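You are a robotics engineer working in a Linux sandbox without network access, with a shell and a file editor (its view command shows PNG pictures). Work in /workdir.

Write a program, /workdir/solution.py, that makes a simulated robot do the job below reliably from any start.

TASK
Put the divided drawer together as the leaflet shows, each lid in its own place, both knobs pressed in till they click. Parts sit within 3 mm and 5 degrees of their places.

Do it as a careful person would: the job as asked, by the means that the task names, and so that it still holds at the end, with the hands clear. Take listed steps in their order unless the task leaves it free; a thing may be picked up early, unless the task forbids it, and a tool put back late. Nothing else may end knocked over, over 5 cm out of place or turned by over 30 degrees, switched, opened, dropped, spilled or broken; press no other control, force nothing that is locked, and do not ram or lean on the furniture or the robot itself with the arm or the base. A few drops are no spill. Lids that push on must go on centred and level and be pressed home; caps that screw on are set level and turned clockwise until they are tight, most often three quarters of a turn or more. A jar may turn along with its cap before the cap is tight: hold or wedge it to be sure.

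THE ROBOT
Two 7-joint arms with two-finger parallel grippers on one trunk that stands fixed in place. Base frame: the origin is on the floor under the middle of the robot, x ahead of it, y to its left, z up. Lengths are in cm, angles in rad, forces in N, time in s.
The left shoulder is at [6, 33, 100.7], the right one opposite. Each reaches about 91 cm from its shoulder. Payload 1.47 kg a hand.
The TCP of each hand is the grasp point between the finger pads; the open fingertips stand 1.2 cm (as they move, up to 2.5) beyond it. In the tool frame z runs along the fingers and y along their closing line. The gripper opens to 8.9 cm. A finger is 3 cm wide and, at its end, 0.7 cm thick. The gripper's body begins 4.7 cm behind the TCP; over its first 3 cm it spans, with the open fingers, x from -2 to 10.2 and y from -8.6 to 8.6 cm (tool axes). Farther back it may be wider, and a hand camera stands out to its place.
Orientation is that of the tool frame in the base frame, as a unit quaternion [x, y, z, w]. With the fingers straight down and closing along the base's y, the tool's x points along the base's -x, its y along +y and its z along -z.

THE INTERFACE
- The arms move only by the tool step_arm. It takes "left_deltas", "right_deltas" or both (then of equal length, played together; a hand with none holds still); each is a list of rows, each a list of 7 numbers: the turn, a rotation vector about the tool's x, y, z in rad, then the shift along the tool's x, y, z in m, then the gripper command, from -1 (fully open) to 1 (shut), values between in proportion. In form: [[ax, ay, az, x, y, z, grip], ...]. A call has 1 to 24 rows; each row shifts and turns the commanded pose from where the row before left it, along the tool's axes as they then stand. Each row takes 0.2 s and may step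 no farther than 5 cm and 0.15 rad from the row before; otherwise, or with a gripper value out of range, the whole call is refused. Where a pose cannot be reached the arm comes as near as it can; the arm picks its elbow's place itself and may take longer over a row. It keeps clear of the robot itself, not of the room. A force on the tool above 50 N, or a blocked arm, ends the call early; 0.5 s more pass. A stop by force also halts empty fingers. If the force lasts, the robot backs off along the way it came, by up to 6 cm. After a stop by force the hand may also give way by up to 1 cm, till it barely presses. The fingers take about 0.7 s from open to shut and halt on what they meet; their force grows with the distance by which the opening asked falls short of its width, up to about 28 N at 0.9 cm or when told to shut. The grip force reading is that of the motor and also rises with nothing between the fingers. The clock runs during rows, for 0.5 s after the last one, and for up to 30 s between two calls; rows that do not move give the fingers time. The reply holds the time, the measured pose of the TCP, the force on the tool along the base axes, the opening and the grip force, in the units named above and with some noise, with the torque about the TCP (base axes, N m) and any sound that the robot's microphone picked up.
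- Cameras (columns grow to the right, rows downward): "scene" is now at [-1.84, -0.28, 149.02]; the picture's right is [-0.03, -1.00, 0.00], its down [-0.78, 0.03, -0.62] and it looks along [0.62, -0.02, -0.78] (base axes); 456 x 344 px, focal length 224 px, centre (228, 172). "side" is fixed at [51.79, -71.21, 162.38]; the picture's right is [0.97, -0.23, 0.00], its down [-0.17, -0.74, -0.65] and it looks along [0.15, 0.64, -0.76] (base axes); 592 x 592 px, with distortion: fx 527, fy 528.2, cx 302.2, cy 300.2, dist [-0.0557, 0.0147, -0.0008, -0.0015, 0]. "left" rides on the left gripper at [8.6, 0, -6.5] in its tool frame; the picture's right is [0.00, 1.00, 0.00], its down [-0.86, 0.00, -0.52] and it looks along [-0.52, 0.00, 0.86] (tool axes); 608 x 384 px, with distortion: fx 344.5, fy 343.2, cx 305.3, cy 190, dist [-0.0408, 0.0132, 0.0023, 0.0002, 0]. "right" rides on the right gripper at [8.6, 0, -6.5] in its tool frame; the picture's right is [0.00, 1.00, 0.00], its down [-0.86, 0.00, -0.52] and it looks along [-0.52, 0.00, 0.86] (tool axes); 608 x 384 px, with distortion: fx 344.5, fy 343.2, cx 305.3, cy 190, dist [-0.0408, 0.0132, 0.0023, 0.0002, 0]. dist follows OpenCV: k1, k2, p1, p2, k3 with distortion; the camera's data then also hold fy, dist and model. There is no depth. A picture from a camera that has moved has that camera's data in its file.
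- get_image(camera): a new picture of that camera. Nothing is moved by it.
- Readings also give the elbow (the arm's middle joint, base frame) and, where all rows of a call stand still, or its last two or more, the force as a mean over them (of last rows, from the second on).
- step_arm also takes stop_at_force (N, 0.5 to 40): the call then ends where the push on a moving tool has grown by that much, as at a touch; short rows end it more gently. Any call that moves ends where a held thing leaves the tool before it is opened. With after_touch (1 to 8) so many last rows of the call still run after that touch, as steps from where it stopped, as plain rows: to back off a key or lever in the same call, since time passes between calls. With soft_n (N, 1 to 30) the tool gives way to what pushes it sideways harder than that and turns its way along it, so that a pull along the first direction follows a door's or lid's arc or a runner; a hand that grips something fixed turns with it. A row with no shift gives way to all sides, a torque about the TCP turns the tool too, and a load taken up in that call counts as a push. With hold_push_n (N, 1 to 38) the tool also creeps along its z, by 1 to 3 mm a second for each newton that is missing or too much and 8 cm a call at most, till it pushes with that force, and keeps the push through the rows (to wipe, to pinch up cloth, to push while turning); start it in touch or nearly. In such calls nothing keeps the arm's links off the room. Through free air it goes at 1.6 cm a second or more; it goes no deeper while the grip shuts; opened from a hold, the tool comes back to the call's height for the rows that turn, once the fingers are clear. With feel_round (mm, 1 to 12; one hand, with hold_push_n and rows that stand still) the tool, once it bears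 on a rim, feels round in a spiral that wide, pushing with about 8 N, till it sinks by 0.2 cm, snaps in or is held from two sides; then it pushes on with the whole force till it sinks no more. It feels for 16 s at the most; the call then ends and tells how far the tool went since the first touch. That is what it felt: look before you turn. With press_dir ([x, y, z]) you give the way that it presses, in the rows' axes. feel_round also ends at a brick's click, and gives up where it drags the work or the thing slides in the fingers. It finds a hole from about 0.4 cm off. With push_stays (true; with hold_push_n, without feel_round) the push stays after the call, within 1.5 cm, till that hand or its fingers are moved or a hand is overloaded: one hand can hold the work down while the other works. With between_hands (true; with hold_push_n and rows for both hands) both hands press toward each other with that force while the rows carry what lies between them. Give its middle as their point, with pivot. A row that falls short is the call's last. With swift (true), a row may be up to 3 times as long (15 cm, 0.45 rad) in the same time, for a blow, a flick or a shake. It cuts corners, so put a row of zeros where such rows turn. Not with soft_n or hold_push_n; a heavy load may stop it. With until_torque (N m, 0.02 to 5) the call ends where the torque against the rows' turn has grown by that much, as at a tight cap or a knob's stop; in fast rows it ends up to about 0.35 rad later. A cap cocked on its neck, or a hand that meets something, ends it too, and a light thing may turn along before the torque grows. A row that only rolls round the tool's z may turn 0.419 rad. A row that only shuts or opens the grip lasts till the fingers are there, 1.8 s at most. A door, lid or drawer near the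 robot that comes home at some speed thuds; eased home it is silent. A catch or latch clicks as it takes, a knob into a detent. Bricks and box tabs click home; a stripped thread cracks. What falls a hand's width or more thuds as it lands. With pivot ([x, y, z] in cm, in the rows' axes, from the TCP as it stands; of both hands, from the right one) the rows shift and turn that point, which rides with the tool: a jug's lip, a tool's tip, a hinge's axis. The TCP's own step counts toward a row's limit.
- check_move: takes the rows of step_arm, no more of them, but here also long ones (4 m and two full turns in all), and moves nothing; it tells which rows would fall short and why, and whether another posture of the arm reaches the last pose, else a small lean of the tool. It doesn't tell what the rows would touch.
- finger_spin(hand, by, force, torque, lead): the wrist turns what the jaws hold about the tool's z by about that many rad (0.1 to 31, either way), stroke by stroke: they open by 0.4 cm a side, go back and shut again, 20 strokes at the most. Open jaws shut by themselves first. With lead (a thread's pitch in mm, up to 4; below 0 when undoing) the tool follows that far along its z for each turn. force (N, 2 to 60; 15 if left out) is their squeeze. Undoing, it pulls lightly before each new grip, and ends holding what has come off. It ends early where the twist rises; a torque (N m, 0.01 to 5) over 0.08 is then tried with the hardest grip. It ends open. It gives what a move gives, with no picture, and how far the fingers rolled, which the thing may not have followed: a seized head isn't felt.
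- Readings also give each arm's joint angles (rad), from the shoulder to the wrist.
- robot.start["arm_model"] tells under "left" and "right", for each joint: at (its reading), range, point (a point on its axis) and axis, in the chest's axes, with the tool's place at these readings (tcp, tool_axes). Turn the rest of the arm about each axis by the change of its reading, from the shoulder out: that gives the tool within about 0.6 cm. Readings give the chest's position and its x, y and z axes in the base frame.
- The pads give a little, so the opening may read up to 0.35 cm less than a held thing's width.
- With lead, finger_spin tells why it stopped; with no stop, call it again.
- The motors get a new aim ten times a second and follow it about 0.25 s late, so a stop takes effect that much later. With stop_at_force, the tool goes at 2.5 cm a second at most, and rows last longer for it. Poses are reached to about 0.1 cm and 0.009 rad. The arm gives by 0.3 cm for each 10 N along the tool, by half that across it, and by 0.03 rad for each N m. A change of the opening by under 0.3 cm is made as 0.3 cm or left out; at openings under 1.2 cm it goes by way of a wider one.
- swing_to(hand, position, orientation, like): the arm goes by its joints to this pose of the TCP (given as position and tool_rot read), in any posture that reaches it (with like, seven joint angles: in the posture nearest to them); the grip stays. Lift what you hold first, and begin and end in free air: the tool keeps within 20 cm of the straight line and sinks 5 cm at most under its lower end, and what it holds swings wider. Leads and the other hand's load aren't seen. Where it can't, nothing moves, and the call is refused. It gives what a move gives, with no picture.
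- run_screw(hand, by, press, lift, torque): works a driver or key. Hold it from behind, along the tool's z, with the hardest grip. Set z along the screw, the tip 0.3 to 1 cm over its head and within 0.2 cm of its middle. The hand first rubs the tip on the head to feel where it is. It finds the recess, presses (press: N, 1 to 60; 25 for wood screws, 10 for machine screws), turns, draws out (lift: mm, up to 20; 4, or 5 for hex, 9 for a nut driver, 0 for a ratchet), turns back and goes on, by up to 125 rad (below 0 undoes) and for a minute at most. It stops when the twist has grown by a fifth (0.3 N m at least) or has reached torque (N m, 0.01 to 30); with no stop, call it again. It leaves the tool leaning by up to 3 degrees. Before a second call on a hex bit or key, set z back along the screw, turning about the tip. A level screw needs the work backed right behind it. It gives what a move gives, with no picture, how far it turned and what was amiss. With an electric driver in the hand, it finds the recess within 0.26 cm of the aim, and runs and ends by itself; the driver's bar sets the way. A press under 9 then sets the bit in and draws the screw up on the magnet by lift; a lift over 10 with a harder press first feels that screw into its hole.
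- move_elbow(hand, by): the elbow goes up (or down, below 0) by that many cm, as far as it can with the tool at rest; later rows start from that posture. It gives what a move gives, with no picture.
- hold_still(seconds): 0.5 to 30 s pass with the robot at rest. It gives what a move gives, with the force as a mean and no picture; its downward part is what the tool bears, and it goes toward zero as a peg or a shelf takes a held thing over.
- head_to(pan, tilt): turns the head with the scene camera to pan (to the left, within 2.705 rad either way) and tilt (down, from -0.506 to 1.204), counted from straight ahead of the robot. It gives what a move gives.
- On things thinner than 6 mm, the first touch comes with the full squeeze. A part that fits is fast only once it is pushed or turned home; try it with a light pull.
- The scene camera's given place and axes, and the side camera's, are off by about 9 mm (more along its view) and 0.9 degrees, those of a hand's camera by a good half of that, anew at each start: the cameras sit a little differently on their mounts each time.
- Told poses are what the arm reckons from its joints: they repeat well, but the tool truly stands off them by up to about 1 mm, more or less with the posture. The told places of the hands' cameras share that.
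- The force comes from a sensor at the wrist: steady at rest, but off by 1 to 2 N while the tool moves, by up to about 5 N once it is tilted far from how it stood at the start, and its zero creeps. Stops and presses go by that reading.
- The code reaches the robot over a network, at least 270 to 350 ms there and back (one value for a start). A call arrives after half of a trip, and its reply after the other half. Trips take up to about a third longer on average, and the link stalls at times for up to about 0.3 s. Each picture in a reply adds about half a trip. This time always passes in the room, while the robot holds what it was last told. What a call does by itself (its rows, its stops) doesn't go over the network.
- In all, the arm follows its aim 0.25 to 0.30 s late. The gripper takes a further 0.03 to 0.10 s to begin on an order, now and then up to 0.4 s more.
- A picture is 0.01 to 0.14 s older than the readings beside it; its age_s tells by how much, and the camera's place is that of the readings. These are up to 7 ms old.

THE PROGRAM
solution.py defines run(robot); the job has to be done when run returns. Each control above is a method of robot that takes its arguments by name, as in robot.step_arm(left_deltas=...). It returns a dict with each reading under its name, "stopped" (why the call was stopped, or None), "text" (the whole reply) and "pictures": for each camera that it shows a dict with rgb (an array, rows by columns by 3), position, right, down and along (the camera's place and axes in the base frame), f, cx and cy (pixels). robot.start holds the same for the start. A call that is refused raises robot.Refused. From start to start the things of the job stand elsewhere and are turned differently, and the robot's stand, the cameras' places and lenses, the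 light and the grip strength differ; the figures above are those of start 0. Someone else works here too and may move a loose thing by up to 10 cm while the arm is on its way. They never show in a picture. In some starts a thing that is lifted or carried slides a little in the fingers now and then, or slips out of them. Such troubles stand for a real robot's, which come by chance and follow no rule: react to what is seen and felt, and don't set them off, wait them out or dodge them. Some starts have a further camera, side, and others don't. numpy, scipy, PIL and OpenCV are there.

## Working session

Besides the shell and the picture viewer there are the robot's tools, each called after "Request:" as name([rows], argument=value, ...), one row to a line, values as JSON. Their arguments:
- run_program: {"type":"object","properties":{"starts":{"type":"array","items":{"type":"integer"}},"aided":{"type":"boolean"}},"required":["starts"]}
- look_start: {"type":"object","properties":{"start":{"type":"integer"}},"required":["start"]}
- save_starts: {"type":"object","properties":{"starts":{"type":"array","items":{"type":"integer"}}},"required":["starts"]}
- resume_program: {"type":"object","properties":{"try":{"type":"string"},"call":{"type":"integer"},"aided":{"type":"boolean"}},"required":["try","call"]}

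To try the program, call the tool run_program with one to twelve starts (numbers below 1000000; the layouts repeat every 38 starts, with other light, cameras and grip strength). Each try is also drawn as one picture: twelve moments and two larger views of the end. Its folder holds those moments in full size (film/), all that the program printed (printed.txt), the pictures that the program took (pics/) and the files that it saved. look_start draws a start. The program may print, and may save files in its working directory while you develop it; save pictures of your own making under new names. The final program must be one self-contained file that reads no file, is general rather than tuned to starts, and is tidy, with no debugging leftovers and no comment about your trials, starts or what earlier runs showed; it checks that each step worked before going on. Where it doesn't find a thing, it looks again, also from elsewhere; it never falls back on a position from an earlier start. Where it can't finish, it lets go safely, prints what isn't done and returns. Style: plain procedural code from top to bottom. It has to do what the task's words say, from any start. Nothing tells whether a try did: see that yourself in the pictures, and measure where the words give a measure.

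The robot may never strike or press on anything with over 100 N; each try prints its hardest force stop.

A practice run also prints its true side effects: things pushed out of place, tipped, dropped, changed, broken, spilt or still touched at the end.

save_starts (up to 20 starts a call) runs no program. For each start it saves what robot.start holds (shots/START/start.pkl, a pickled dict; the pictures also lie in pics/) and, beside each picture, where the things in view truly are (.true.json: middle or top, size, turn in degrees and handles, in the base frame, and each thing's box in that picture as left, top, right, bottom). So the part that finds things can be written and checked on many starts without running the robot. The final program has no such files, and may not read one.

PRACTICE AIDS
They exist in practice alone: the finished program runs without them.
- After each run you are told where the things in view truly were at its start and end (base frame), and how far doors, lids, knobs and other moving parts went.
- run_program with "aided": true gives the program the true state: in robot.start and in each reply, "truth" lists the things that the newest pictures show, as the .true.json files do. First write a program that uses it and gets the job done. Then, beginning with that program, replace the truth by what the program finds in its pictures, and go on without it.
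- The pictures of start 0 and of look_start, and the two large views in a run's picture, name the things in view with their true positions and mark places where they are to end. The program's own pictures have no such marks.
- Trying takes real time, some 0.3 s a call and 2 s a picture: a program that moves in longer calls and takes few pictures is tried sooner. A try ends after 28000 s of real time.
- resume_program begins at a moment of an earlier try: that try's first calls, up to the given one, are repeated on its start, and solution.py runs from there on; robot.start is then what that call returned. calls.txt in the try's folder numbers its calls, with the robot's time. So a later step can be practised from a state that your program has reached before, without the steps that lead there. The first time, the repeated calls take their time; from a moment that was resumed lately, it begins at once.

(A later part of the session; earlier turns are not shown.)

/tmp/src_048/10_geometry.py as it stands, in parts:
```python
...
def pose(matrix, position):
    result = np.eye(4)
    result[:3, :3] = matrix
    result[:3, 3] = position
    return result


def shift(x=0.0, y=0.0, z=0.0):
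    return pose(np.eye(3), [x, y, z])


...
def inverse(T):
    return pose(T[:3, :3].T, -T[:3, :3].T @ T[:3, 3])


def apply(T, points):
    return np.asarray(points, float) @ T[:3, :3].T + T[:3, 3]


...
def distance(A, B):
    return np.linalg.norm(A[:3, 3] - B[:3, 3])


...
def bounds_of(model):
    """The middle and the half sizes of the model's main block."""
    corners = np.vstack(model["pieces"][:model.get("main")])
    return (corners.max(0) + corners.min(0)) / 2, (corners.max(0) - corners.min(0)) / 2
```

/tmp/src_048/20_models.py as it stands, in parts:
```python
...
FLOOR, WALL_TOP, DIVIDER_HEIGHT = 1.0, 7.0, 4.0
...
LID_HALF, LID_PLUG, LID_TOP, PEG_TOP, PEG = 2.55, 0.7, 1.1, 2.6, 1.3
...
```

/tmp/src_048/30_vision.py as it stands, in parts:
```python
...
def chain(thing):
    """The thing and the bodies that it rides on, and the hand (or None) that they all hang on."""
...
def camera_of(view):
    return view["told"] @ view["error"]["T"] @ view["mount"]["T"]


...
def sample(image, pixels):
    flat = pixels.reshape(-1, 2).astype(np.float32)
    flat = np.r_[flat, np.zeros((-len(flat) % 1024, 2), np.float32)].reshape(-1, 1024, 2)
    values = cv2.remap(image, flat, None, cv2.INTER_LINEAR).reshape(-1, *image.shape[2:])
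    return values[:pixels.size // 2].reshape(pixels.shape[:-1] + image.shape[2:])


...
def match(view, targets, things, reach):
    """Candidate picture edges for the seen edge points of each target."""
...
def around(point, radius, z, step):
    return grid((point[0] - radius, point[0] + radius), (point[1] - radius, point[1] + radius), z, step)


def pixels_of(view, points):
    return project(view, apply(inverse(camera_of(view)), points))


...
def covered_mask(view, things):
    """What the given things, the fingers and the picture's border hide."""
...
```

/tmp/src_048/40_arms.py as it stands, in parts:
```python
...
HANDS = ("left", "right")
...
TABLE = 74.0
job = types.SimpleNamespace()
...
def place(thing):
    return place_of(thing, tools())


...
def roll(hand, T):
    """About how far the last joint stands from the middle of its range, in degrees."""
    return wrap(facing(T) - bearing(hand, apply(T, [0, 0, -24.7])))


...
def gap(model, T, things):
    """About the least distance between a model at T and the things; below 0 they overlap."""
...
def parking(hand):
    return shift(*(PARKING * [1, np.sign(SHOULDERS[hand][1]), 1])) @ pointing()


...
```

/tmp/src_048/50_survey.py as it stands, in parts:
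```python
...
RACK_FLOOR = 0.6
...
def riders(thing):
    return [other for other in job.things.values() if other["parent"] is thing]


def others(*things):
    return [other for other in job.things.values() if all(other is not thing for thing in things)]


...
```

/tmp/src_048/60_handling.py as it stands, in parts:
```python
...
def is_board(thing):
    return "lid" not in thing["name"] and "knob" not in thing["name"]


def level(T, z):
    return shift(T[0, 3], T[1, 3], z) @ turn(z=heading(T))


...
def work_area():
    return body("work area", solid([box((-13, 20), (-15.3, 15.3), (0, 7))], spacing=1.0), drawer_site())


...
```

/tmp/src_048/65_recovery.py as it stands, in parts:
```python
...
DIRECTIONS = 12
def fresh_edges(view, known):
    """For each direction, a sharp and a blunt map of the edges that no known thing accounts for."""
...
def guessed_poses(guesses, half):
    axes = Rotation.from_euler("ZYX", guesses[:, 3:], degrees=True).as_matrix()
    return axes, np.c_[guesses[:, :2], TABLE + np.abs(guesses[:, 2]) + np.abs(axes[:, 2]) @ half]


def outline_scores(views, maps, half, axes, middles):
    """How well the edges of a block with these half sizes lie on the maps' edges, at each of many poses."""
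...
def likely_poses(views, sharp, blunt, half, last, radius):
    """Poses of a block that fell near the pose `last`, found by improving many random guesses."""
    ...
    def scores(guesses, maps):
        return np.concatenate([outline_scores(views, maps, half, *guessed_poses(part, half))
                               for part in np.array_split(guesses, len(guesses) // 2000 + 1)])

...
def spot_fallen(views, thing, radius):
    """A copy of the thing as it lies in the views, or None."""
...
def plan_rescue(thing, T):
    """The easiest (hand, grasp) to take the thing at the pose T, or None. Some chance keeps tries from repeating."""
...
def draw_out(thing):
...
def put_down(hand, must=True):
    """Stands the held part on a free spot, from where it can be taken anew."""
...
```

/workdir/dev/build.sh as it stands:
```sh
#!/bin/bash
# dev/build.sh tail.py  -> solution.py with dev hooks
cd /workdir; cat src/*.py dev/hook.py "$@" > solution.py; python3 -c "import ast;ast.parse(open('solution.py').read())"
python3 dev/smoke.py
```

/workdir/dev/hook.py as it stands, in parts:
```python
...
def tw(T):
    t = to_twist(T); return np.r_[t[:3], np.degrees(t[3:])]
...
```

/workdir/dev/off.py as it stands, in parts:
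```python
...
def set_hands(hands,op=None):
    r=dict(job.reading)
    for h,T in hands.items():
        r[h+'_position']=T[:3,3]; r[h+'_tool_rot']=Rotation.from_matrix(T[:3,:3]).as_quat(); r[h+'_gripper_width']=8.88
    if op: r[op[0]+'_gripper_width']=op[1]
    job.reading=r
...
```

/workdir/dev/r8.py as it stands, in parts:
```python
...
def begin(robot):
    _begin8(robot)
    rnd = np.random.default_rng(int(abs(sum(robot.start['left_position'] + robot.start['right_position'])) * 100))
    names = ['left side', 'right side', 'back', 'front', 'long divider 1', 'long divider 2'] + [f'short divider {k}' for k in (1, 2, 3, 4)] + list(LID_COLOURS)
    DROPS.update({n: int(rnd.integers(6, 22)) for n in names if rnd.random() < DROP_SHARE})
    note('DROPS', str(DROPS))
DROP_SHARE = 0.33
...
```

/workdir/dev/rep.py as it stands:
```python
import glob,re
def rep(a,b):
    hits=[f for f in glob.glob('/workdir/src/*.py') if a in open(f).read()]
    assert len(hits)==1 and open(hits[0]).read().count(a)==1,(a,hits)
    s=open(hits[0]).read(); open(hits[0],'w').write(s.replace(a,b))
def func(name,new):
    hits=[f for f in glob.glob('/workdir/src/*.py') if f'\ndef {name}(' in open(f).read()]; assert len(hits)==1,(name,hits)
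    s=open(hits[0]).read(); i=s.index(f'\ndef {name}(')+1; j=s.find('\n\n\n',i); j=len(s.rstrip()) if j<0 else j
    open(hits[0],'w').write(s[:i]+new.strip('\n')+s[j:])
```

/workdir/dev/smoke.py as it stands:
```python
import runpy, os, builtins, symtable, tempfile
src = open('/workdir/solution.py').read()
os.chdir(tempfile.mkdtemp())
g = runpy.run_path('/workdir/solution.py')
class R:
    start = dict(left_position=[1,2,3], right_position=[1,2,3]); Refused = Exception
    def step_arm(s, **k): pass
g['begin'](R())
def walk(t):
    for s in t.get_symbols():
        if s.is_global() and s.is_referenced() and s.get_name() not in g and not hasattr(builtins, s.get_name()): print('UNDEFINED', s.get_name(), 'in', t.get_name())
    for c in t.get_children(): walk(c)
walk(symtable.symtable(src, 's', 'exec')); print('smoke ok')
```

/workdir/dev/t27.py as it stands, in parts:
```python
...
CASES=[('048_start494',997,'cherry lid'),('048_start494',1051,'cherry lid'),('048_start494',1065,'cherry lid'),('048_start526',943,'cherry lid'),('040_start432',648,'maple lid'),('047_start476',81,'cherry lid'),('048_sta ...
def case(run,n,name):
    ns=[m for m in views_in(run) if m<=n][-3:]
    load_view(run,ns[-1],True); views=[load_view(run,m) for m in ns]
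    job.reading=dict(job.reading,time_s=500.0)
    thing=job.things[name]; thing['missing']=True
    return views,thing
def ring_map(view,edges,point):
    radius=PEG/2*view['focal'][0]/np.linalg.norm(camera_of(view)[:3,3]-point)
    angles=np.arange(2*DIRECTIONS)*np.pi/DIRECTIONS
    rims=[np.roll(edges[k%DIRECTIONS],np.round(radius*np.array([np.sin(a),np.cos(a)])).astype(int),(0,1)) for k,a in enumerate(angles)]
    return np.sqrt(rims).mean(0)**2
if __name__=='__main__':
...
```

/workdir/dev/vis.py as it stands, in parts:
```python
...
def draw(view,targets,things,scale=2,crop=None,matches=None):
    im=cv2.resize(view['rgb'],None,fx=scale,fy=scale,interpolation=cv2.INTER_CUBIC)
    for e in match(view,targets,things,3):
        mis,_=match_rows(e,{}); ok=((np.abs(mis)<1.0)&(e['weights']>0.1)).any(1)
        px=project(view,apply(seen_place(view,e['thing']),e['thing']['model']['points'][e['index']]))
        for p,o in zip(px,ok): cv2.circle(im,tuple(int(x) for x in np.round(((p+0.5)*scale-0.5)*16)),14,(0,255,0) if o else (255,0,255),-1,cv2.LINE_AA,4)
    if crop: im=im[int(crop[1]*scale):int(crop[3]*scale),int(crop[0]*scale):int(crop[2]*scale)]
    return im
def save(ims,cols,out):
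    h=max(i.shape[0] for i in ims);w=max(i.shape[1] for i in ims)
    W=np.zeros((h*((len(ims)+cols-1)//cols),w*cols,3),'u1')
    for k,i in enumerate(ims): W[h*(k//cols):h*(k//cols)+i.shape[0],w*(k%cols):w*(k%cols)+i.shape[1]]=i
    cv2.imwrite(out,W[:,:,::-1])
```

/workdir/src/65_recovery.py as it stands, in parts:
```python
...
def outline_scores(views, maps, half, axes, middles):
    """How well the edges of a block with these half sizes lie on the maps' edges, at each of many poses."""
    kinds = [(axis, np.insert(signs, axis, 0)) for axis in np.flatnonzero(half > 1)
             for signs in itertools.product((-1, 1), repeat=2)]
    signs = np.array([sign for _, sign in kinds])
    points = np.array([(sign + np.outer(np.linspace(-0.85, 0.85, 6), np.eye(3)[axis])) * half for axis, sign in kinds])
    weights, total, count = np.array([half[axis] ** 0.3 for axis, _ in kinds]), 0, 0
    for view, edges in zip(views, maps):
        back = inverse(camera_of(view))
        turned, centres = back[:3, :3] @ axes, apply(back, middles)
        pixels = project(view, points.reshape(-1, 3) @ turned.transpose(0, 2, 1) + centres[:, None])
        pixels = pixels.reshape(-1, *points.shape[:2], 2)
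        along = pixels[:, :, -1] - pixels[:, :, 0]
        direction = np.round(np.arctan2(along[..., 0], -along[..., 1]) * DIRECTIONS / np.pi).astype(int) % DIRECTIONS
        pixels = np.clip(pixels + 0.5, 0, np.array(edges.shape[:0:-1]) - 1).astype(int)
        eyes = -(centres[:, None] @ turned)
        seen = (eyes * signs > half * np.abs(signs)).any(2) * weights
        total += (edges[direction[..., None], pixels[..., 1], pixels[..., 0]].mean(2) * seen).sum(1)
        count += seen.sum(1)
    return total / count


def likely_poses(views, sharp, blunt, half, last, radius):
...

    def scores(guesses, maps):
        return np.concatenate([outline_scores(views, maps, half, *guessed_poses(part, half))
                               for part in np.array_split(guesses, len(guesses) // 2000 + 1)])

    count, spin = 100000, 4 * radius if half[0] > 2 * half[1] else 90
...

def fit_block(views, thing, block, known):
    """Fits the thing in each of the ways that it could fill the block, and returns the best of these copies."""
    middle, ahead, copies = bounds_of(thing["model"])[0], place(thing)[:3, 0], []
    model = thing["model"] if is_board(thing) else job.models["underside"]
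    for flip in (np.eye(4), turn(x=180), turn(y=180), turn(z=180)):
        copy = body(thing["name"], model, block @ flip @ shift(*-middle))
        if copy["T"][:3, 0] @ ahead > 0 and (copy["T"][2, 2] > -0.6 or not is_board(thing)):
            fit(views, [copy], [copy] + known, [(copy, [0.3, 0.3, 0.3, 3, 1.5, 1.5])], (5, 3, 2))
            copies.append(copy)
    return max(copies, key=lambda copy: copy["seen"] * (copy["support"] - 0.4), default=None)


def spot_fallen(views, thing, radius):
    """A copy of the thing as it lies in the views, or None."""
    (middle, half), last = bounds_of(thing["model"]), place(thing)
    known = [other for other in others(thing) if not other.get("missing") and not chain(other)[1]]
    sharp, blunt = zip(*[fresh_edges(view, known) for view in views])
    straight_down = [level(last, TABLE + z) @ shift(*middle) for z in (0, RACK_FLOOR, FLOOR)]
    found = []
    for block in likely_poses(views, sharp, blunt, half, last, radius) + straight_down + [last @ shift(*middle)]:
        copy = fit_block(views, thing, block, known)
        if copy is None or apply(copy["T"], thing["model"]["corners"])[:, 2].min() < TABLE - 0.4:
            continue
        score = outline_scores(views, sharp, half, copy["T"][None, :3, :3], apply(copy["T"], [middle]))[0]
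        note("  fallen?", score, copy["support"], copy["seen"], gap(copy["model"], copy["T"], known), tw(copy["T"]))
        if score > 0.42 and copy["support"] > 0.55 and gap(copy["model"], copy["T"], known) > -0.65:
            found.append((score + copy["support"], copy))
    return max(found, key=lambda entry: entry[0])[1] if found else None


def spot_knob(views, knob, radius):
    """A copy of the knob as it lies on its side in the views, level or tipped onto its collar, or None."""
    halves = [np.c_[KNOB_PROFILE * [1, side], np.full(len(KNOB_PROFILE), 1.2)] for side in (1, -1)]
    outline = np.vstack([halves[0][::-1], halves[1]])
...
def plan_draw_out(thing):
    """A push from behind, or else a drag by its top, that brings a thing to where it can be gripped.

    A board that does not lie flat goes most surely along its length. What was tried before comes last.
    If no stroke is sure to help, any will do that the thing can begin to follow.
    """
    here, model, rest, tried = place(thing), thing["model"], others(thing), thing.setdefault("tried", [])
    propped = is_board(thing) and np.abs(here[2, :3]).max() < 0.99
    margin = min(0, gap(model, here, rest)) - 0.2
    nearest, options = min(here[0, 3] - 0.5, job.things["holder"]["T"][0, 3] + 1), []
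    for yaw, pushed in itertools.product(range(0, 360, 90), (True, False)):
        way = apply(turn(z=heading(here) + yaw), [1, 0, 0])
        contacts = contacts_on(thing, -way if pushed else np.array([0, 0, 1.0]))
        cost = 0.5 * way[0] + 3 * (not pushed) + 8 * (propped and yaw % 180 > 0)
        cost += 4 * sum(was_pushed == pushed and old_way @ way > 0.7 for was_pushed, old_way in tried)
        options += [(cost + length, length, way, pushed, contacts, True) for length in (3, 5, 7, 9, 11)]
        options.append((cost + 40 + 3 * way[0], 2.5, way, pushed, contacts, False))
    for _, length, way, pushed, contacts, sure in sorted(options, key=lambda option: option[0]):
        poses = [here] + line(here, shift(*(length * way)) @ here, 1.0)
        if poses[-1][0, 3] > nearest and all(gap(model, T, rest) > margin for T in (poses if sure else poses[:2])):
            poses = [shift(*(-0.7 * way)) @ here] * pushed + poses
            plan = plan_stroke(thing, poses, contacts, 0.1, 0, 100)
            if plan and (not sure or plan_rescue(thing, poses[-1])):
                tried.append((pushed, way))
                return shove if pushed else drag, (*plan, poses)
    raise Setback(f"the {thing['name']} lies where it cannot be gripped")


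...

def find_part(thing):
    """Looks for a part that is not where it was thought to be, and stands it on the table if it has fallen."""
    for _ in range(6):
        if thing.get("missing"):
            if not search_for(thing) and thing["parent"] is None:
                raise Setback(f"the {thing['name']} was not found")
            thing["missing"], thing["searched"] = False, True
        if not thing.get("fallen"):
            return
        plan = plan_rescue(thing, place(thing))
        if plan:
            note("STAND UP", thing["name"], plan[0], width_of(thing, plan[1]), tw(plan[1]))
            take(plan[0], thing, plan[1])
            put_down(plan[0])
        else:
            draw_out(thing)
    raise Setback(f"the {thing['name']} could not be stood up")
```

```bash
cd /workdir; sed -i 's/np.sqrt(rims).mean(0)\*\*2/np.sqrt(np.abs(rims)).mean(0)**2/' dev/t27.py; python3 dev/t27.py
```

```text
('048_start494', 997, 'cherry lid') 0.32[57.4  0.3 81.2] 0.24[62.6 10.2 80.2]* 0.22[56.9 -8.  77.9] 0.17[ 56.8 -12.8  78.2] 0.16[56.8  1.2 78.4] 0.6s
('048_start494', 1051, 'cherry lid') 0.31[57.4  0.3 81.2] 0.23[56.9 -8.1 77.6] 0.21[ 56.9 -12.8  78.2] 0.19[62.6 10.2 80.2]* 0.16[56.8  1.2 78.4] 0.5s
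('048_start494', 1065, 'cherry lid') 0.34[57.4  0.3 81.2] 0.23[62.8 10.2 79.6]* 0.21[56.9 -8.  77.9] 0.17[ 57.1 -12.8  78.2] 0.16[56.8  1.2 78.4] 0.5s
('048_start526', 943, 'cherry lid') 0.29[63.2  5.2 79.9]* 0.25[59.3 -5.6 80.9] 0.17[58.6 -4.8 78.2] 0.17[ 56.9 -13.2  76.6] 0.15[63.1  5.4 83.9] 0.5s
('040_start432', 648, 'maple lid') 0.32[ 50.1 -11.8  80.4] 0.20[46.9 -8.  77.6] 0.17[ 38.4 -12.4  84.9] 0.14[ 38.2 -10.9  84.9] 0.14[ 49.2 -11.3  76.4] 0.5s
('047_start476', 81, 'cherry lid') 0.34[ 52.  -16.1  84.2] 0.23[58.4 -8.  84.9] 0.21[58.4 -6.2 84.9] 0.21[ 58.4 -17.3  83.9] 0.20[ 52.7 -18.2  77.9] 0.5s
('048_start497', 907, 'maple lid') 0.28[ 71.1 -16.8  76.4] 0.16[ 70.2 -16.3  80.4] 0.16[60.3 -2.5 82.2] 0.14[60.  -4.  84.4] 0.14[ 70.6 -13.3  84.6] 0.6s
('040_start428', 750, 'maple lid') 0.16[ 47.  -12.7  77.9] 0.15[47.5 -2.9 84.2] 0.15[ 46.9 -17.9  77.6] 0.14[ 48.7 -17.9  78.9] 0.13[ 58.9 -16.6  76.9] 0.5s
('047_start472', 731, 'maple lid') 0.25[90.4 -0.9 77.2] 0.25[90.4 -2.4 77.4] 0.25[90.4 -5.2 77.6] 0.25[90.4 -7.  77.9] 0.25[90.4 -8.7 78.4] 0.5s
('048_start524', 82, 'maple lid') 0.31[67.6 21.1 77.4] 0.18[67.2 20.5 80.9] 0.16[72.3 12.6 84.9] 0.14[66.7 19.5 84.9] 0.14[65.7 21.6 81.9] 0.5s
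('048_start513', 84, 'walnut lid') 0.18[ 57.  -18.2  77.4] 0.17[ 58.8 -27.3  76.4]* 0.16[ 54.7 -18.3  83.9] 0.13[ 54.  -17.4  79.2] 0.13[ 55.3 -41.4  81.6] 0.4s
('047_start471', 83, 'walnut lid') 0.27[46.2 -3.8 76.4] 0.27[50.8  3.8 76.4]* 0.20[ 47.2 -12.4  77.6] 0.18[ 47.1 -17.9  77.6] 0.17[50.2  4.  84.2] 0.5s
('040_start422', 944, 'walnut lid') 0.31[ 64.1 -10.2  76.4]* 0.25[84.8 -2.  82.4] 0.25[84.8 -3.6 83.2] 0.25[84.8 -5.3 83.9] 0.25[84.8 -6.8 84.6] 0.5s
```

View /workdir/v/a.png

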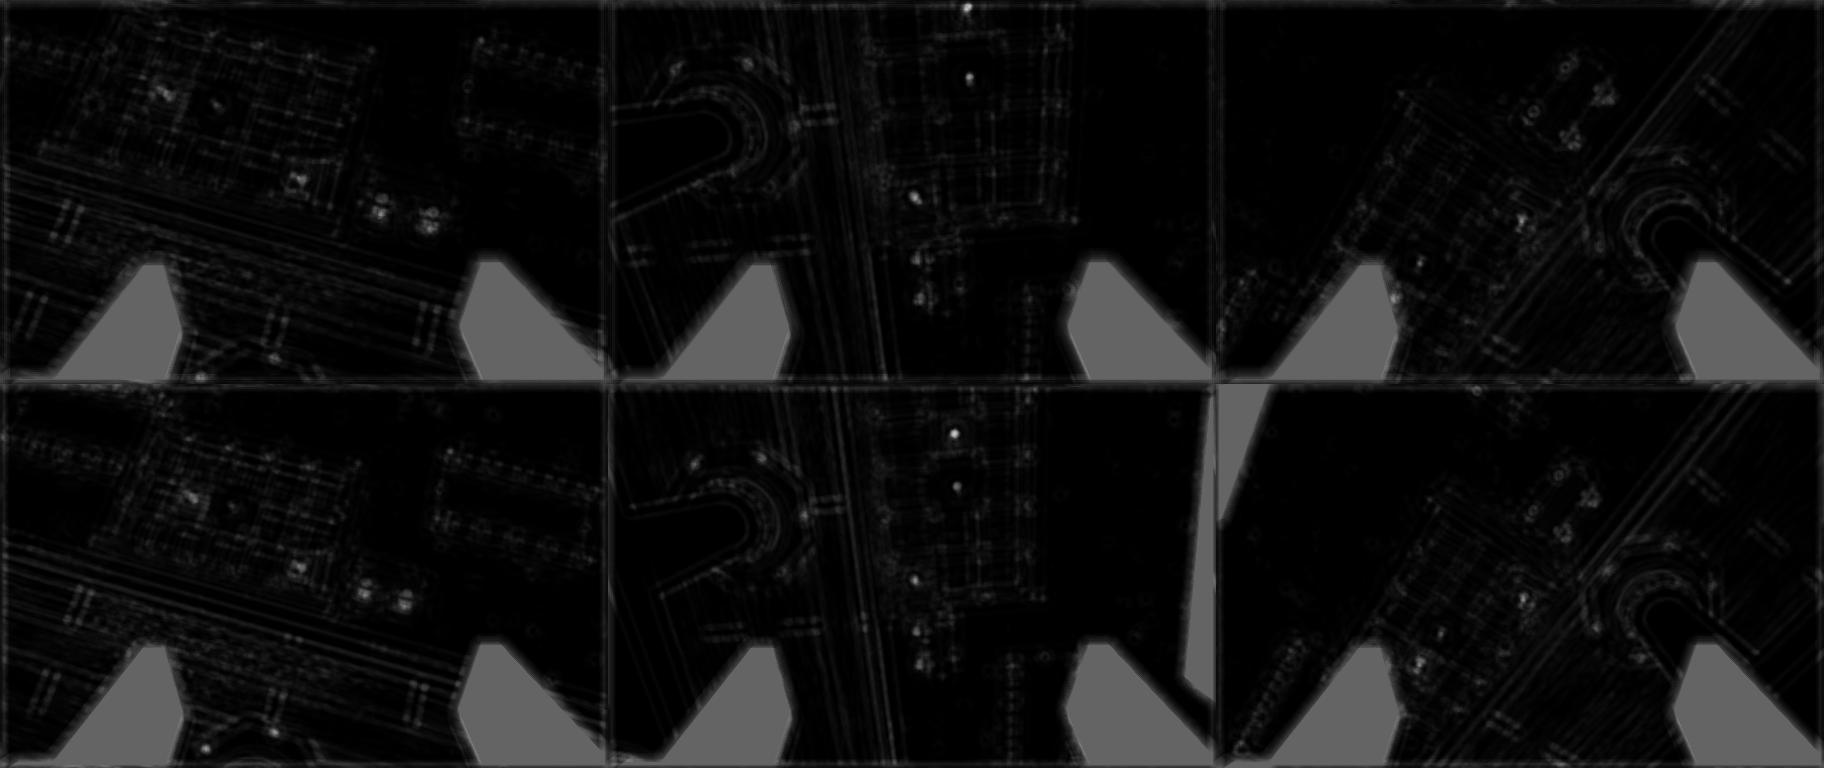

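```bash
cd /workdir; cat > /tmp/e2.py <<'EOF'
exec(open('/workdir/dev/rep.py').read())
rep('''    def scores(guesses, maps):
        return np.concatenate([outline_scores(views, maps, half, *guessed_poses(part, half))
                               for part in np.array_split(guesses, len(guesses) // 2000 + 1)])
''','''    def scores(guesses, maps):
        return outline_scores(views, maps, half, *guessed_poses(guesses, half))
''')
rep('''    kinds = [(axis, np.insert(signs, axis, 0))''','''    if len(axes) > 2000:
        return np.concatenate([outline_scores(views, maps, half, axes[k:k + 2000], middles[k:k + 2000])
                               for k in range(0, len(axes), 2000)])
    kinds = [(axis, np.insert(signs, axis, 0))''')
rep('''def fit_block(views''','''def find_peg(views, sharp, known, last):
    """The clearest small round thing near the point `last`, away from the known ones: how clear it is, and where."""
    spots, clear = np.vstack([around(last, 12, TABLE + z, 0.15) for z in np.arange(2.4, 11, 0.25)]), 0
    for other in itertools.filterfalse(is_board, known):
        spots = spots[np.linalg.norm(spots - apply(place(other), bounds_of(other["model"])[0]), axis=1) > 2.6]
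    angles = np.arange(2 * DIRECTIONS) * np.pi / DIRECTIONS
    for view, edges in zip(views, sharp):
        radius = PEG / 2 * view["focal"][0] / np.linalg.norm(camera_of(view)[:3, 3] - last)
        rim = np.round(radius * np.c_[np.sin(angles), np.cos(angles)]).astype(int)
        rings = np.mean([np.abs(np.roll(edges[k % DIRECTIONS], at, (0, 1))) ** 0.5 for k, at in enumerate(rim)], 0)
        clear += sample(rings ** 2 * (1 - covered_mask(view, [job.things["leaflet"]])), pixels_of(view, spots))
    return clear.max() / len(views), spots[np.argmax(clear)]


def poses_under(views, peg, half):
    """Poses of a lid's plate under this peg. Known edges count too, since a lid tends to line up with the dividers."""
    random, count = np.random.default_rng(int(job.reading["time_s"])), 60000
    angles = np.c_[random.uniform(-45, 45, count), random.normal(0, 18, (count, 2))]
    axes = Rotation.from_euler("ZYX", angles, degrees=True).as_matrix()
    middles = peg + random.normal(0, [0.15, 0.15, 0.3], (count, 3)) - 1.25 * axes[:, :, 2]
    maps = [fresh_edges(view, [job.things["leaflet"]])[0] for view in views]
    return [pose(axes[k], middles[k]) for k in np.argsort(-outline_scores(views, maps, half, axes, middles))[:4]]


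def fit_block(views''')
func('spot_fallen','''def spot_fallen(views, thing, radius):
    """A copy of the thing as it lies in the views, or None. It tells by its fresh edges, or a lid by its peg."""
    (middle, half), last = bounds_of(thing["model"]), place(thing)
    known = [other for other in others(thing) if not other.get("missing") and not chain(other)[1]]
    sharp, blunt = zip(*[fresh_edges(view, known) for view in views])
    straight_down = [level(last, TABLE + z) @ shift(*middle) for z in (0, RACK_FLOOR, FLOOR)]
    blocks = likely_poses(views, sharp, blunt, half, last, radius) + straight_down + [last @ shift(*middle)]
    clear, peg = (0, np.zeros(3)) if is_board(thing) else find_peg(views, sharp, known, last[:3, 3])
    note("  peg", clear, peg)
    found = []
    for block in blocks + (poses_under(views, peg, half) if clear > 0.2 else []):
        copy = fit_block(views, thing, block, known)
        if copy is None or apply(copy["T"], thing["model"]["corners"])[:, 2].min() < TABLE - 0.4:
            continue
        score = outline_scores(views, sharp, half, copy["T"][None, :3, :3], apply(copy["T"], [middle]))[0]
        score += clear * (np.linalg.norm((apply(inverse(copy["T"]), peg) - [0, 0, 2]) * [2, 2, 1]) < 1)
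        note("  fallen?", score, copy["support"], copy["seen"], gap(copy["model"], copy["T"], known), tw(copy["T"]))
        if score > 0.42 and copy["support"] > 0.55 and gap(copy["model"], copy["T"], known) > -0.65:
            found.append((score + copy["support"], copy))
    return max(found, key=lambda entry: entry[0])[1] if found else None
''')
rep('''        cost += 4 * sum(was_pushed == pushed and old_way @ way > 0.7 for was_pushed, old_way in tried)
''','''        cost += sum(25 if distance(T, here) < 1.5 else 4 for was_pushed, old_way, T in tried
                    if was_pushed == pushed and old_way @ way > 0.7)
''')
rep("tried.append((pushed, way))","tried.append((pushed, way, here))")
rep("What was tried before comes last.","What was tried in vain comes last.")
rep('''def find_part(thing):''','''def can_wait(thing):
    """Whether it is a lid that has fallen among a rack's boards, so that it comes free as they are taken."""
    racked = [board for hand in HANDS for board in riders(job.things[hand + " rack"])]
    return ("lid" in thing["name"] and gap(thing["model"], place(thing), racked) < 1
            and gap(thing["model"], place(thing), [work_area()]) > 0.3)


def find_part(thing):''')
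rep('''            put_down(plan[0])
        else:
            draw_out(thing)''','''            put_down(plan[0])
        elif can_wait(thing):
            return
        else:
            draw_out(thing)''')
EOF
python3 /tmp/e2.py; cat > dev/t28.py <<'EOF'
exec(open('/workdir/dev/t27.py').read().split("def ring_map")[0])
for c in CASES[int(sys.argv[1])::2]:
    views,thing=case(*c); t0=time.time(); print('==',c)
    _n=note; rows=[]
    note=lambda *a: rows.append(a)
    r=spot_fallen(views,thing,4); note=_n
    note(*rows[0])
    for a in sorted(rows[1:],key=lambda a:-a[1]-a[2])[:3]: note(*a)
    print('   ->',r and tw(r['T']),f'{time.time()-t0:.0f}s')
    if r and c[0]=='048_start494' and c[1]==997:
        ims=[draw(v,[r],others(thing)+[r],2) for v in views]
        save([im[int(p[1])-150:int(p[1])+150,int(p[0])-200:int(p[0])+200] for im,p in zip(ims,[2*pixels_of(v,r['T'][None,:3,3])[0] for v in views])],3,'/workdir/v/a.png')
        set_hands({h:parking(h) for h in HANDS}); job.busy=None; thing['T']=r['T']; thing['parent']=None; p=plan_rescue(thing,r['T']); print('rescue',p and (p[0],tw(p[1])))
EOF
OMP_NUM_THREADS=1 python3 dev/t28.py 0 > /tmp/a0 2>&1 & OMP_NUM_THREADS=1 python3 dev/t28.py 1 > /tmp/a1 2>&1; wait; cat /tmp/a0 /tmp/a1 | sed -E 's/ +/ /g'
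```

```text
== ('048_start494', 997, 'cherry lid')
[0] peg 0.318 [57.386 0.26 81.15 ]
[0] fallen? 0.71 0.747 178 -0.126 [ 57.747 -0.757 79.64 -31.91 -12.484 3.495]
[0] fallen? 0.598 0.721 147 -0.139 [ 57.581 -0.431 79.747 -17.561 -4.518 2.126]
[0] fallen? 0.595 0.703 148 -0.107 [ 57.608 -0.434 79.739 -17.708 -5.11 1.814]
 -> [ 57.747 -0.757 79.64 -31.91 -12.484 3.495] 8s
rescue ('right', array([ 0. , 0. , 3.844, 180. , 0. , 0. ]))
== ('048_start494', 1065, 'cherry lid')
[0] peg 0.337 [57.386 0.26 81.15 ]
[0] fallen? 0.738 0.793 188 -0.06 [ 57.753 -0.756 79.644 -32.413 -10.99 2.374]
[0] fallen? 0.72 0.784 190 -0.089 [ 57.75 -0.766 79.657 -32.562 -11.668 2.82 ]
[0] fallen? 0.618 0.717 159 -0.08 [ 57.62 -0.463 79.721 -18.768 -4.949 1.474]
 -> [ 57.753 -0.756 79.644 -32.413 -10.99 2.374] 8s
== ('040_start432', 648, 'maple lid')
[0] peg 0.319 [ 50.064 -11.766 80.4 ]
[0] fallen? 1.143 0.995 194 -0.218 [ 50.027 -11.783 78.504 0.953 -1.743 78.731]
[0] fallen? 1.146 0.985 195 -0.223 [ 50. -11.785 78.502 1.562 -2.13 168.671]
[0] fallen? 1.143 0.978 185 -0.202 [ 50.02 -11.792 78.499 -0.607 -1.71 168.72 ]
 -> [ 50.027 -11.783 78.504 0.953 -1.743 78.731] 8s
== ('048_start497', 907, 'maple lid')
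[0] peg 0.283 [ 71.067 -16.793 76.4 ]
[0] fallen? 1.187 0.973 182 -0.062 [ 71.128 -16.313 74.885 -6.973 -5.732 137.236]
[0] fallen? 1.185 0.974 194 0.035 [ 71.155 -16.301 74.907 -9.155 -8.019 137.269]
[0] fallen? 1.188 0.939 196 -0.032 [ 71.164 -16.322 74.833 -8.481 -7.079 137.339]
 -> [ 71.128 -16.313 74.885 -6.973 -5.732 137.236] 8s
== ('047_start472', 731, 'maple lid')
[0] peg 0.163 [ 71.249 -15.577 77.9 ]
[0] fallen? 0.729 0.711 418 0.169 [ 73.981 -15.944 77.077 -135.187 -55.691 21.318]
[0] fallen? 0.726 0.688 417 0.144 [ 73.969 -15.955 77.041 -135.078 -55.209 18.009]
[0] fallen? 0.723 0.667 415 0.132 [ 73.963 -15.957 77.031 -56.325 -134.777 -18.241]
 -> [ 73.981 -15.944 77.077 -135.187 -55.691 21.318] 5s
== ('048_start513', 84, 'walnut lid')
[0] peg 0.123 [ 57.877 -17.895 80.15 ]
[0] fallen? 0.489 0.71 162 -0.765 [ 69.457 -23.576 76.829 52.797 0.259 0.946]
[0] fallen? 0.477 0.59 356 -0.286 [ 69.623 -24.552 78.96 -130.698 -3.911 8.91 ]
[0] fallen? 0.52 0.541 331 -0.29 [ 69.601 -24.678 78.627 -130.948 -4.656 6.229]
 -> [ 69.623 -24.552 78.96 -130.698 -3.911 8.91 ] 6s
== ('040_start422', 944, 'walnut lid')
[0] peg 0.212 [ 64.215 -10.359 77.65 ]
[0] fallen? 0.617 0.815 211 -0.087 [ 74.809 -19.73 76.063 -1.249 3.549 2.623]
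[0] fallen? 0.514 0.641 206 -0.695 [ 74.887 -19.942 75.872 -14.243 14.073 90.858]
[0] fallen? 0.226 0.922 116 -0.188 [ 64.089 -10.185 73.876 -3.88 -3.465 28.339]
 -> [ 74.809 -19.73 76.063 -1.249 3.549 2.623] 8s
== ('048_start494', 1051, 'cherry lid')
[0] peg 0.306 [57.386 0.26 81.15 ]
[0] fallen? 0.536 0.788 146 -0.264 [ 57.821 -0.724 79.209 -23.802 -5.718 -0.898]
[0] fallen? 0.54 0.709 158 -0.103 [ 57.812 -0.434 79.551 -15.126 -5.879 -1.098]
[0] fallen? 0.532 0.714 161 -0.1 [ 57.654 -0.428 79.615 -15.348 -3.57 0.068]
 -> [ 57.821 -0.724 79.209 -23.802 -5.718 -0.898] 8s
== ('048_start526', 943, 'cherry lid')
[0] peg 0.251 [59.335 -5.558 80.9 ]
[0] fallen? 0.889 0.725 269 -0.01 [ 59.48 -6.815 80.116 -44.471 -17.01 -23.622]
[0] fallen? 0.877 0.734 274 -0.005 [ 59.492 -6.821 80.115 -46.086 20.248 60.404]
[0] fallen? 0.868 0.721 272 -0.01 [ 59.499 -6.817 80.126 -46.001 19.696 60.171]
 -> [ 59.48 -6.815 80.116 -44.471 -17.01 -23.622] 8s
== ('047_start476', 81, 'cherry lid')
[0] peg 0.339 [ 51.969 -16.139 84.15 ]
[0] fallen? 1.092 0.781 242 -0.072 [ 51.924 -16.255 81.596 -2.69 1.055 19.698]
[0] fallen? 1.089 0.769 238 -0.073 [ 51.932 -16.247 81.58 -1.791 -0.911 -70.197]
[0] fallen? 1.091 0.764 242 -0.071 [ 51.924 -16.255 81.594 -3.094 0.975 19.638]
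 -> [ 51.924 -16.255 81.596 -2.69 1.055 19.698] 8s
== ('040_start428', 750, 'maple lid')
[0] peg 0.131 [ 48.809 -17.906 79.4 ]
[0] fallen? 0.793 0.666 470 1.657 [ 57.858 -13.814 76.499 126.8 76.744 26.354]
[0] fallen? 0.78 0.667 469 1.628 [ 57.871 -13.799 76.466 126.755 76.488 24.531]
[0] fallen? 0.791 0.638 470 1.736 [ 57.844 -13.786 76.509 125.452 75.478 25.584]
 -> [ 57.858 -13.814 76.499 126.8 76.744 26.354] 5s
== ('048_start524', 82, 'maple lid')
[0] peg 0.308 [67.614 21.148 77.4 ]
[0] fallen? 0.807 0.713 174 -0.089 [ 67.609 19.373 76.746 -81.665 0.25 -0.792]
[0] fallen? 0.772 0.605 172 -0.253 [ 67.604 19.339 76.905 -75.016 1.064 -0.459]
[0] fallen? 0.515 0.389 229 4.489 [ 47.724 24.943 76.618 -49.251 -50.624 78.34 ]
 -> [ 67.609 19.373 76.746 -81.665 0.25 -0.792] 8s
== ('047_start471', 83, 'walnut lid')
[0] peg 0.274 [46.152 -3.835 76.4 ]
[0] fallen? 1.016 0.867 195 2.893 [ 46.171 -3.736 74.06 -3.492 -2.049 -12.356]
[0] fallen? 1.005 0.871 194 2.858 [ 46.18 -3.776 74.065 -5.48 0.616 -12.223]
[0] fallen? 1.024 0.845 206 2.854 [ 46.167 -3.768 74.056 -5.156 0.163 -12.106]
 -> [ 46.171 -3.736 74.06 -3.492 -2.049 -12.356] 8s
```

View /workdir/v/a.png

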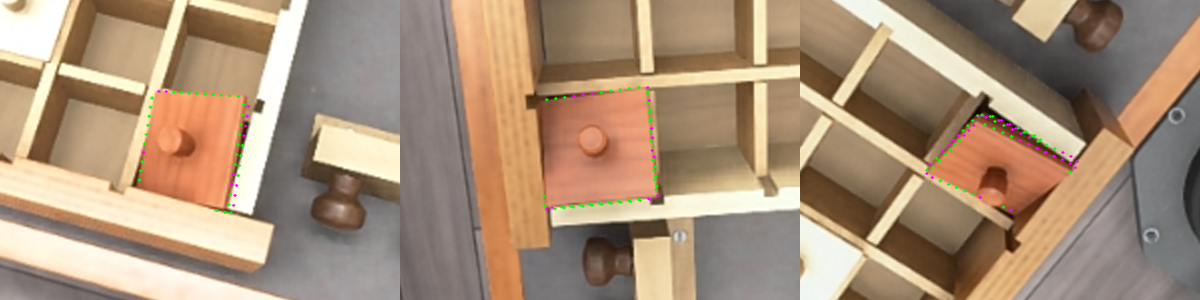

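```bash
cd /workdir; cat > /tmp/e3.py <<'EOF'
exec(open('/workdir/dev/rep.py').read())
rep('''        spots = spots[np.linalg.norm(spots - apply(place(other), bounds_of(other["model"])[0]), axis=1) > 2.6]''',
'''        spots = spots[np.hypot(*(spots - apply(place(other), bounds_of(other["model"])[0])).T[:2]) > 2.2]''')
EOF
python3 /tmp/e3.py; cat > dev/t29.py <<'EOF'
import glob,re,os
n=0
for f in sorted(glob.glob('/workdir/runs/0[234][0-9]_*/log.txt')):
    d=os.path.dirname(f)
    if not os.path.exists(d+'/joints.txt'): continue
    J={int(l.split()[0]):re.findall(r'\[([^\]]*)\]',l)[0] for l in open(d+'/joints.txt')}
    last=None
    for l in open(f):
        m=re.match(r'\[(\d+)\] take (.*?) (left|right) \[',l)
        if m: last=(int(m[1]),m[2])
        m=re.match(r'\[(\d+)\] STOP.*row (\d+).*left the tool',l)
        if m and last and int(m[1])-last[0]<60: print(os.path.basename(d)[:3]+os.path.basename(d)[9:],last[1],int(m[1])-last[0],'r'+m[2],re.sub(r'[. ]+',' ',J.get(int(m[1]),'')),end=' | ')
EOF
python3 dev/t29.py
```

```text
02354 cherry lid 7 r6 60 21 88  | 02354 cherry lid 26 r3 75 18 76  | 02354 cherry lid 42 r3 64 20 76  | 024106 maple lid 31 r3 60 -2 76  | 024106 maple lid 46 r3 60 -5 76  | 024110 short divider 1 8 r10 65 12 87  | 02484 walnut lid 25 r3 61 3 76  | 02484 walnut lid 49 r3 66 -7 76  | 02492 cherry lid 27 r3 75 18 76  | 02492 cherry lid 44 r3 64 20 82  | 02498 cherry lid 39 r3 58 10 76  | 025117 cherry lid 31 r3 58 20 77  | 025117 short divider 2 8 r10 63 10 87  | 025122 walnut lid 25 r3 61 3 76  | 025122 walnut lid 49 r3 66 -7 76  | 025127 cherry lid 49 r3 58 10 82  | 025130 cherry lid 35 r3 75 18 76  | 025130 cherry lid 52 r3 64 20 83  | 025133 walnut lid 36 r3 62 -1 76  | 025139 front 8 r4 60 39 89  | 025144 maple lid 46 r3 62 -5 76  | 025147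 cherry lid 32 r1 69 13 78  | 025147 cherry lid 48 r3 70 17 76  | 027200 left side 11 r2 54 47 90  | 027201 cherry lid 32 r3 59 6 76  | 027201 cherry lid 40 r3 53 5 76  | 027203 cherry lid 47 r1 59 10 78  | 027204 front 9 r15 62 47 89  | 027208 left side 8 r4 59 17 88  | 027208 back 8 r5 61 34 88  | 028200 right side 8 r7  58 -16 89  | 028200 short divider 2 18 r14 57 3 86  | 028201 cherry lid 32 r3 59 6 76  | 028201 cherry lid 40 r3 53 5 76  | 028205 cherry lid 32 r3 53 5 82  | 028205 cherry lid 47 r3 53 5 76  | 028205 back 36 r4 56 47 89  | 029328 cherry lid 37 r3 48 11 77  | 029328 long divider 1 8 r8 57 31 86  | 029331 cherry lid 24 r3 54 6 77  | 029331 short divider 4 8 r14 59 -5 86  | 029333 short divider 4 8 r13 63 -2 86  | 030305 long divider 2 8 r11 55 31 86  | 030305 short divider 1 8 r8 60 -5 86  | 031320 cherry lid 21 r3 75 18 77  | 031320 cherry lid 37 r3 63 20 77  | 031340 right side 8 r4 74 -8 89  | 031340 short divider 2 8 r6 75 -9 87  | 032320 cherry lid 21 r3 75 18 77  | 032320 cherry lid 37 r3 64 20 77  | 032400 cherry lid 28 r3 38 10 77  | 032402 cherry lid 38 r3 58 10 82  | 032403 short divider 3 8 r5  65 -28 86  | 032403 short divider 4 8 r8  64 -20 86  | 032404 long divider 2 8 r11 55 31 86  | 032404 short divider 3 8 r15 53 4 85  | 032407 cherry lid 23 r3 53 6 82  | 032407 cherry lid 38 r3 53 5 76  | 032417 short divider 2 8 r13 58 2 86  | 037421 cherry lid 29 r3 58 20 76  | 037426 walnut lid 23 r3 61 3 76  | 037426 walnut lid 56 r3 70 -5 76  | 037434 cherry lid 21 r3 75 18 76  | 037434 cherry lid 37 r3 64 20 77  | 037437 walnut lid 34 r3 62 -1 76  | 037437 back 8 r4 72 36 90  | 037448 maple lid 44 r2 61 -5 76  | 037451 cherry lid 30 r2 70 13 81  | 037454 left side 8 r4 72 34 91  | 038437 back 8 r10 54 17 93  | 040420 left side 8 r7 54 30 91  | 040420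 left side 8 r16 53 30 91  | 040420 long divider 2 8 r8 62 33 88  | 040422 long divider 1 8 r7 67 31 88  | 040424 short divider 2 8 r12 66 1 88  | 040427 maple lid 39 r3 58 -2 76  | 040429 cherry lid 29 r3 59 6 76  | 040429 cherry lid 37 r3 53 5 76  | 040430 cherry lid 8 r11  46 -23 86  | 040430 cherry lid 14 r19  41 -34 90  | 044462 long divider 1 8 r5 67 32 88  | 047467 cherry lid 29 r3 59 6 76  | 047467 cherry lid 37 r3 53 6 76  | 047467 cherry lid 52 r2 60 6 76  | 047467 short divider 4 8 r10  64 -19 88  | 047469 front 8 r4 67 46 91  | 047470 back 8 r9 51 33 91  | 047471 cherry lid 40 r2 53 5 82  | 047471 cherry lid 55 r3 53 5 76  | 047472 cherry lid 37 r3 64 20 76  | 047473 front 8 r4 57 56 91  | 047474 right side 8 r8  55 -15 91  | 047475 walnut lid 34 r3 62 -1 76  | 047475 walnut lid 54 r3 68 1 76  | 047475 long divider 1 23 r6  66 -44 82  | 047476 long divider 1 8 r6 47 32 88  | 047476 short divider 3 8 r15 34 1 97  | 047478 cherry lid 42 r3 59 10 83  | 047478 cherry lid 57 r3 58 10 76  | 048497 cherry lid 30 r2 59 20 82  | 048499 long divider 1 14 r5 60 15 89  | 048502 walnut lid 8 r11  59 -27 88  | 048502 walnut lid 30 r3 61 3 76  | 048502 front 7 r7 64 35 80  | 048502 front 8 r3 64 35 81  | 048510 cherry lid 21 r3 75 18 77  | 048510 cherry lid 38 r2 63 20 81  | 048510 short divider 3 8 r5  74 -13 88  | 048513 walnut lid 42 r3 62 -1 76  | 048513 walnut lid 52 r3 69 1 76  | 048526 back 21 r13  66 -35 101  | 048527 cherry lid 30 r3 69 13 82  | 048527 short divider 3 9 r3  70 -20 82  | 
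```

```bash
cd /workdir; python3 - <<'EOF'
s=open('dev/r8.py').read()
s=s.replace("DROPS.update({n: int(rnd.integers(6, 22)) for n in names if rnd.random() < DROP_SHARE})","DROPS.update({n: int(rnd.integers(13, 27) if 'lid' in n else rnd.integers(9, 23)) for n in names if rnd.random() < (0.7 if 'lid' in n else DROP_SHARE)})")
open('dev/r8.py','w').write(s)
EOF
dev/build.sh dev/r8.py; rm -rf /tmp/src_049; cp -r src /tmp/src_049
```

```text
UNDEFINED k in top
smoke ok
```

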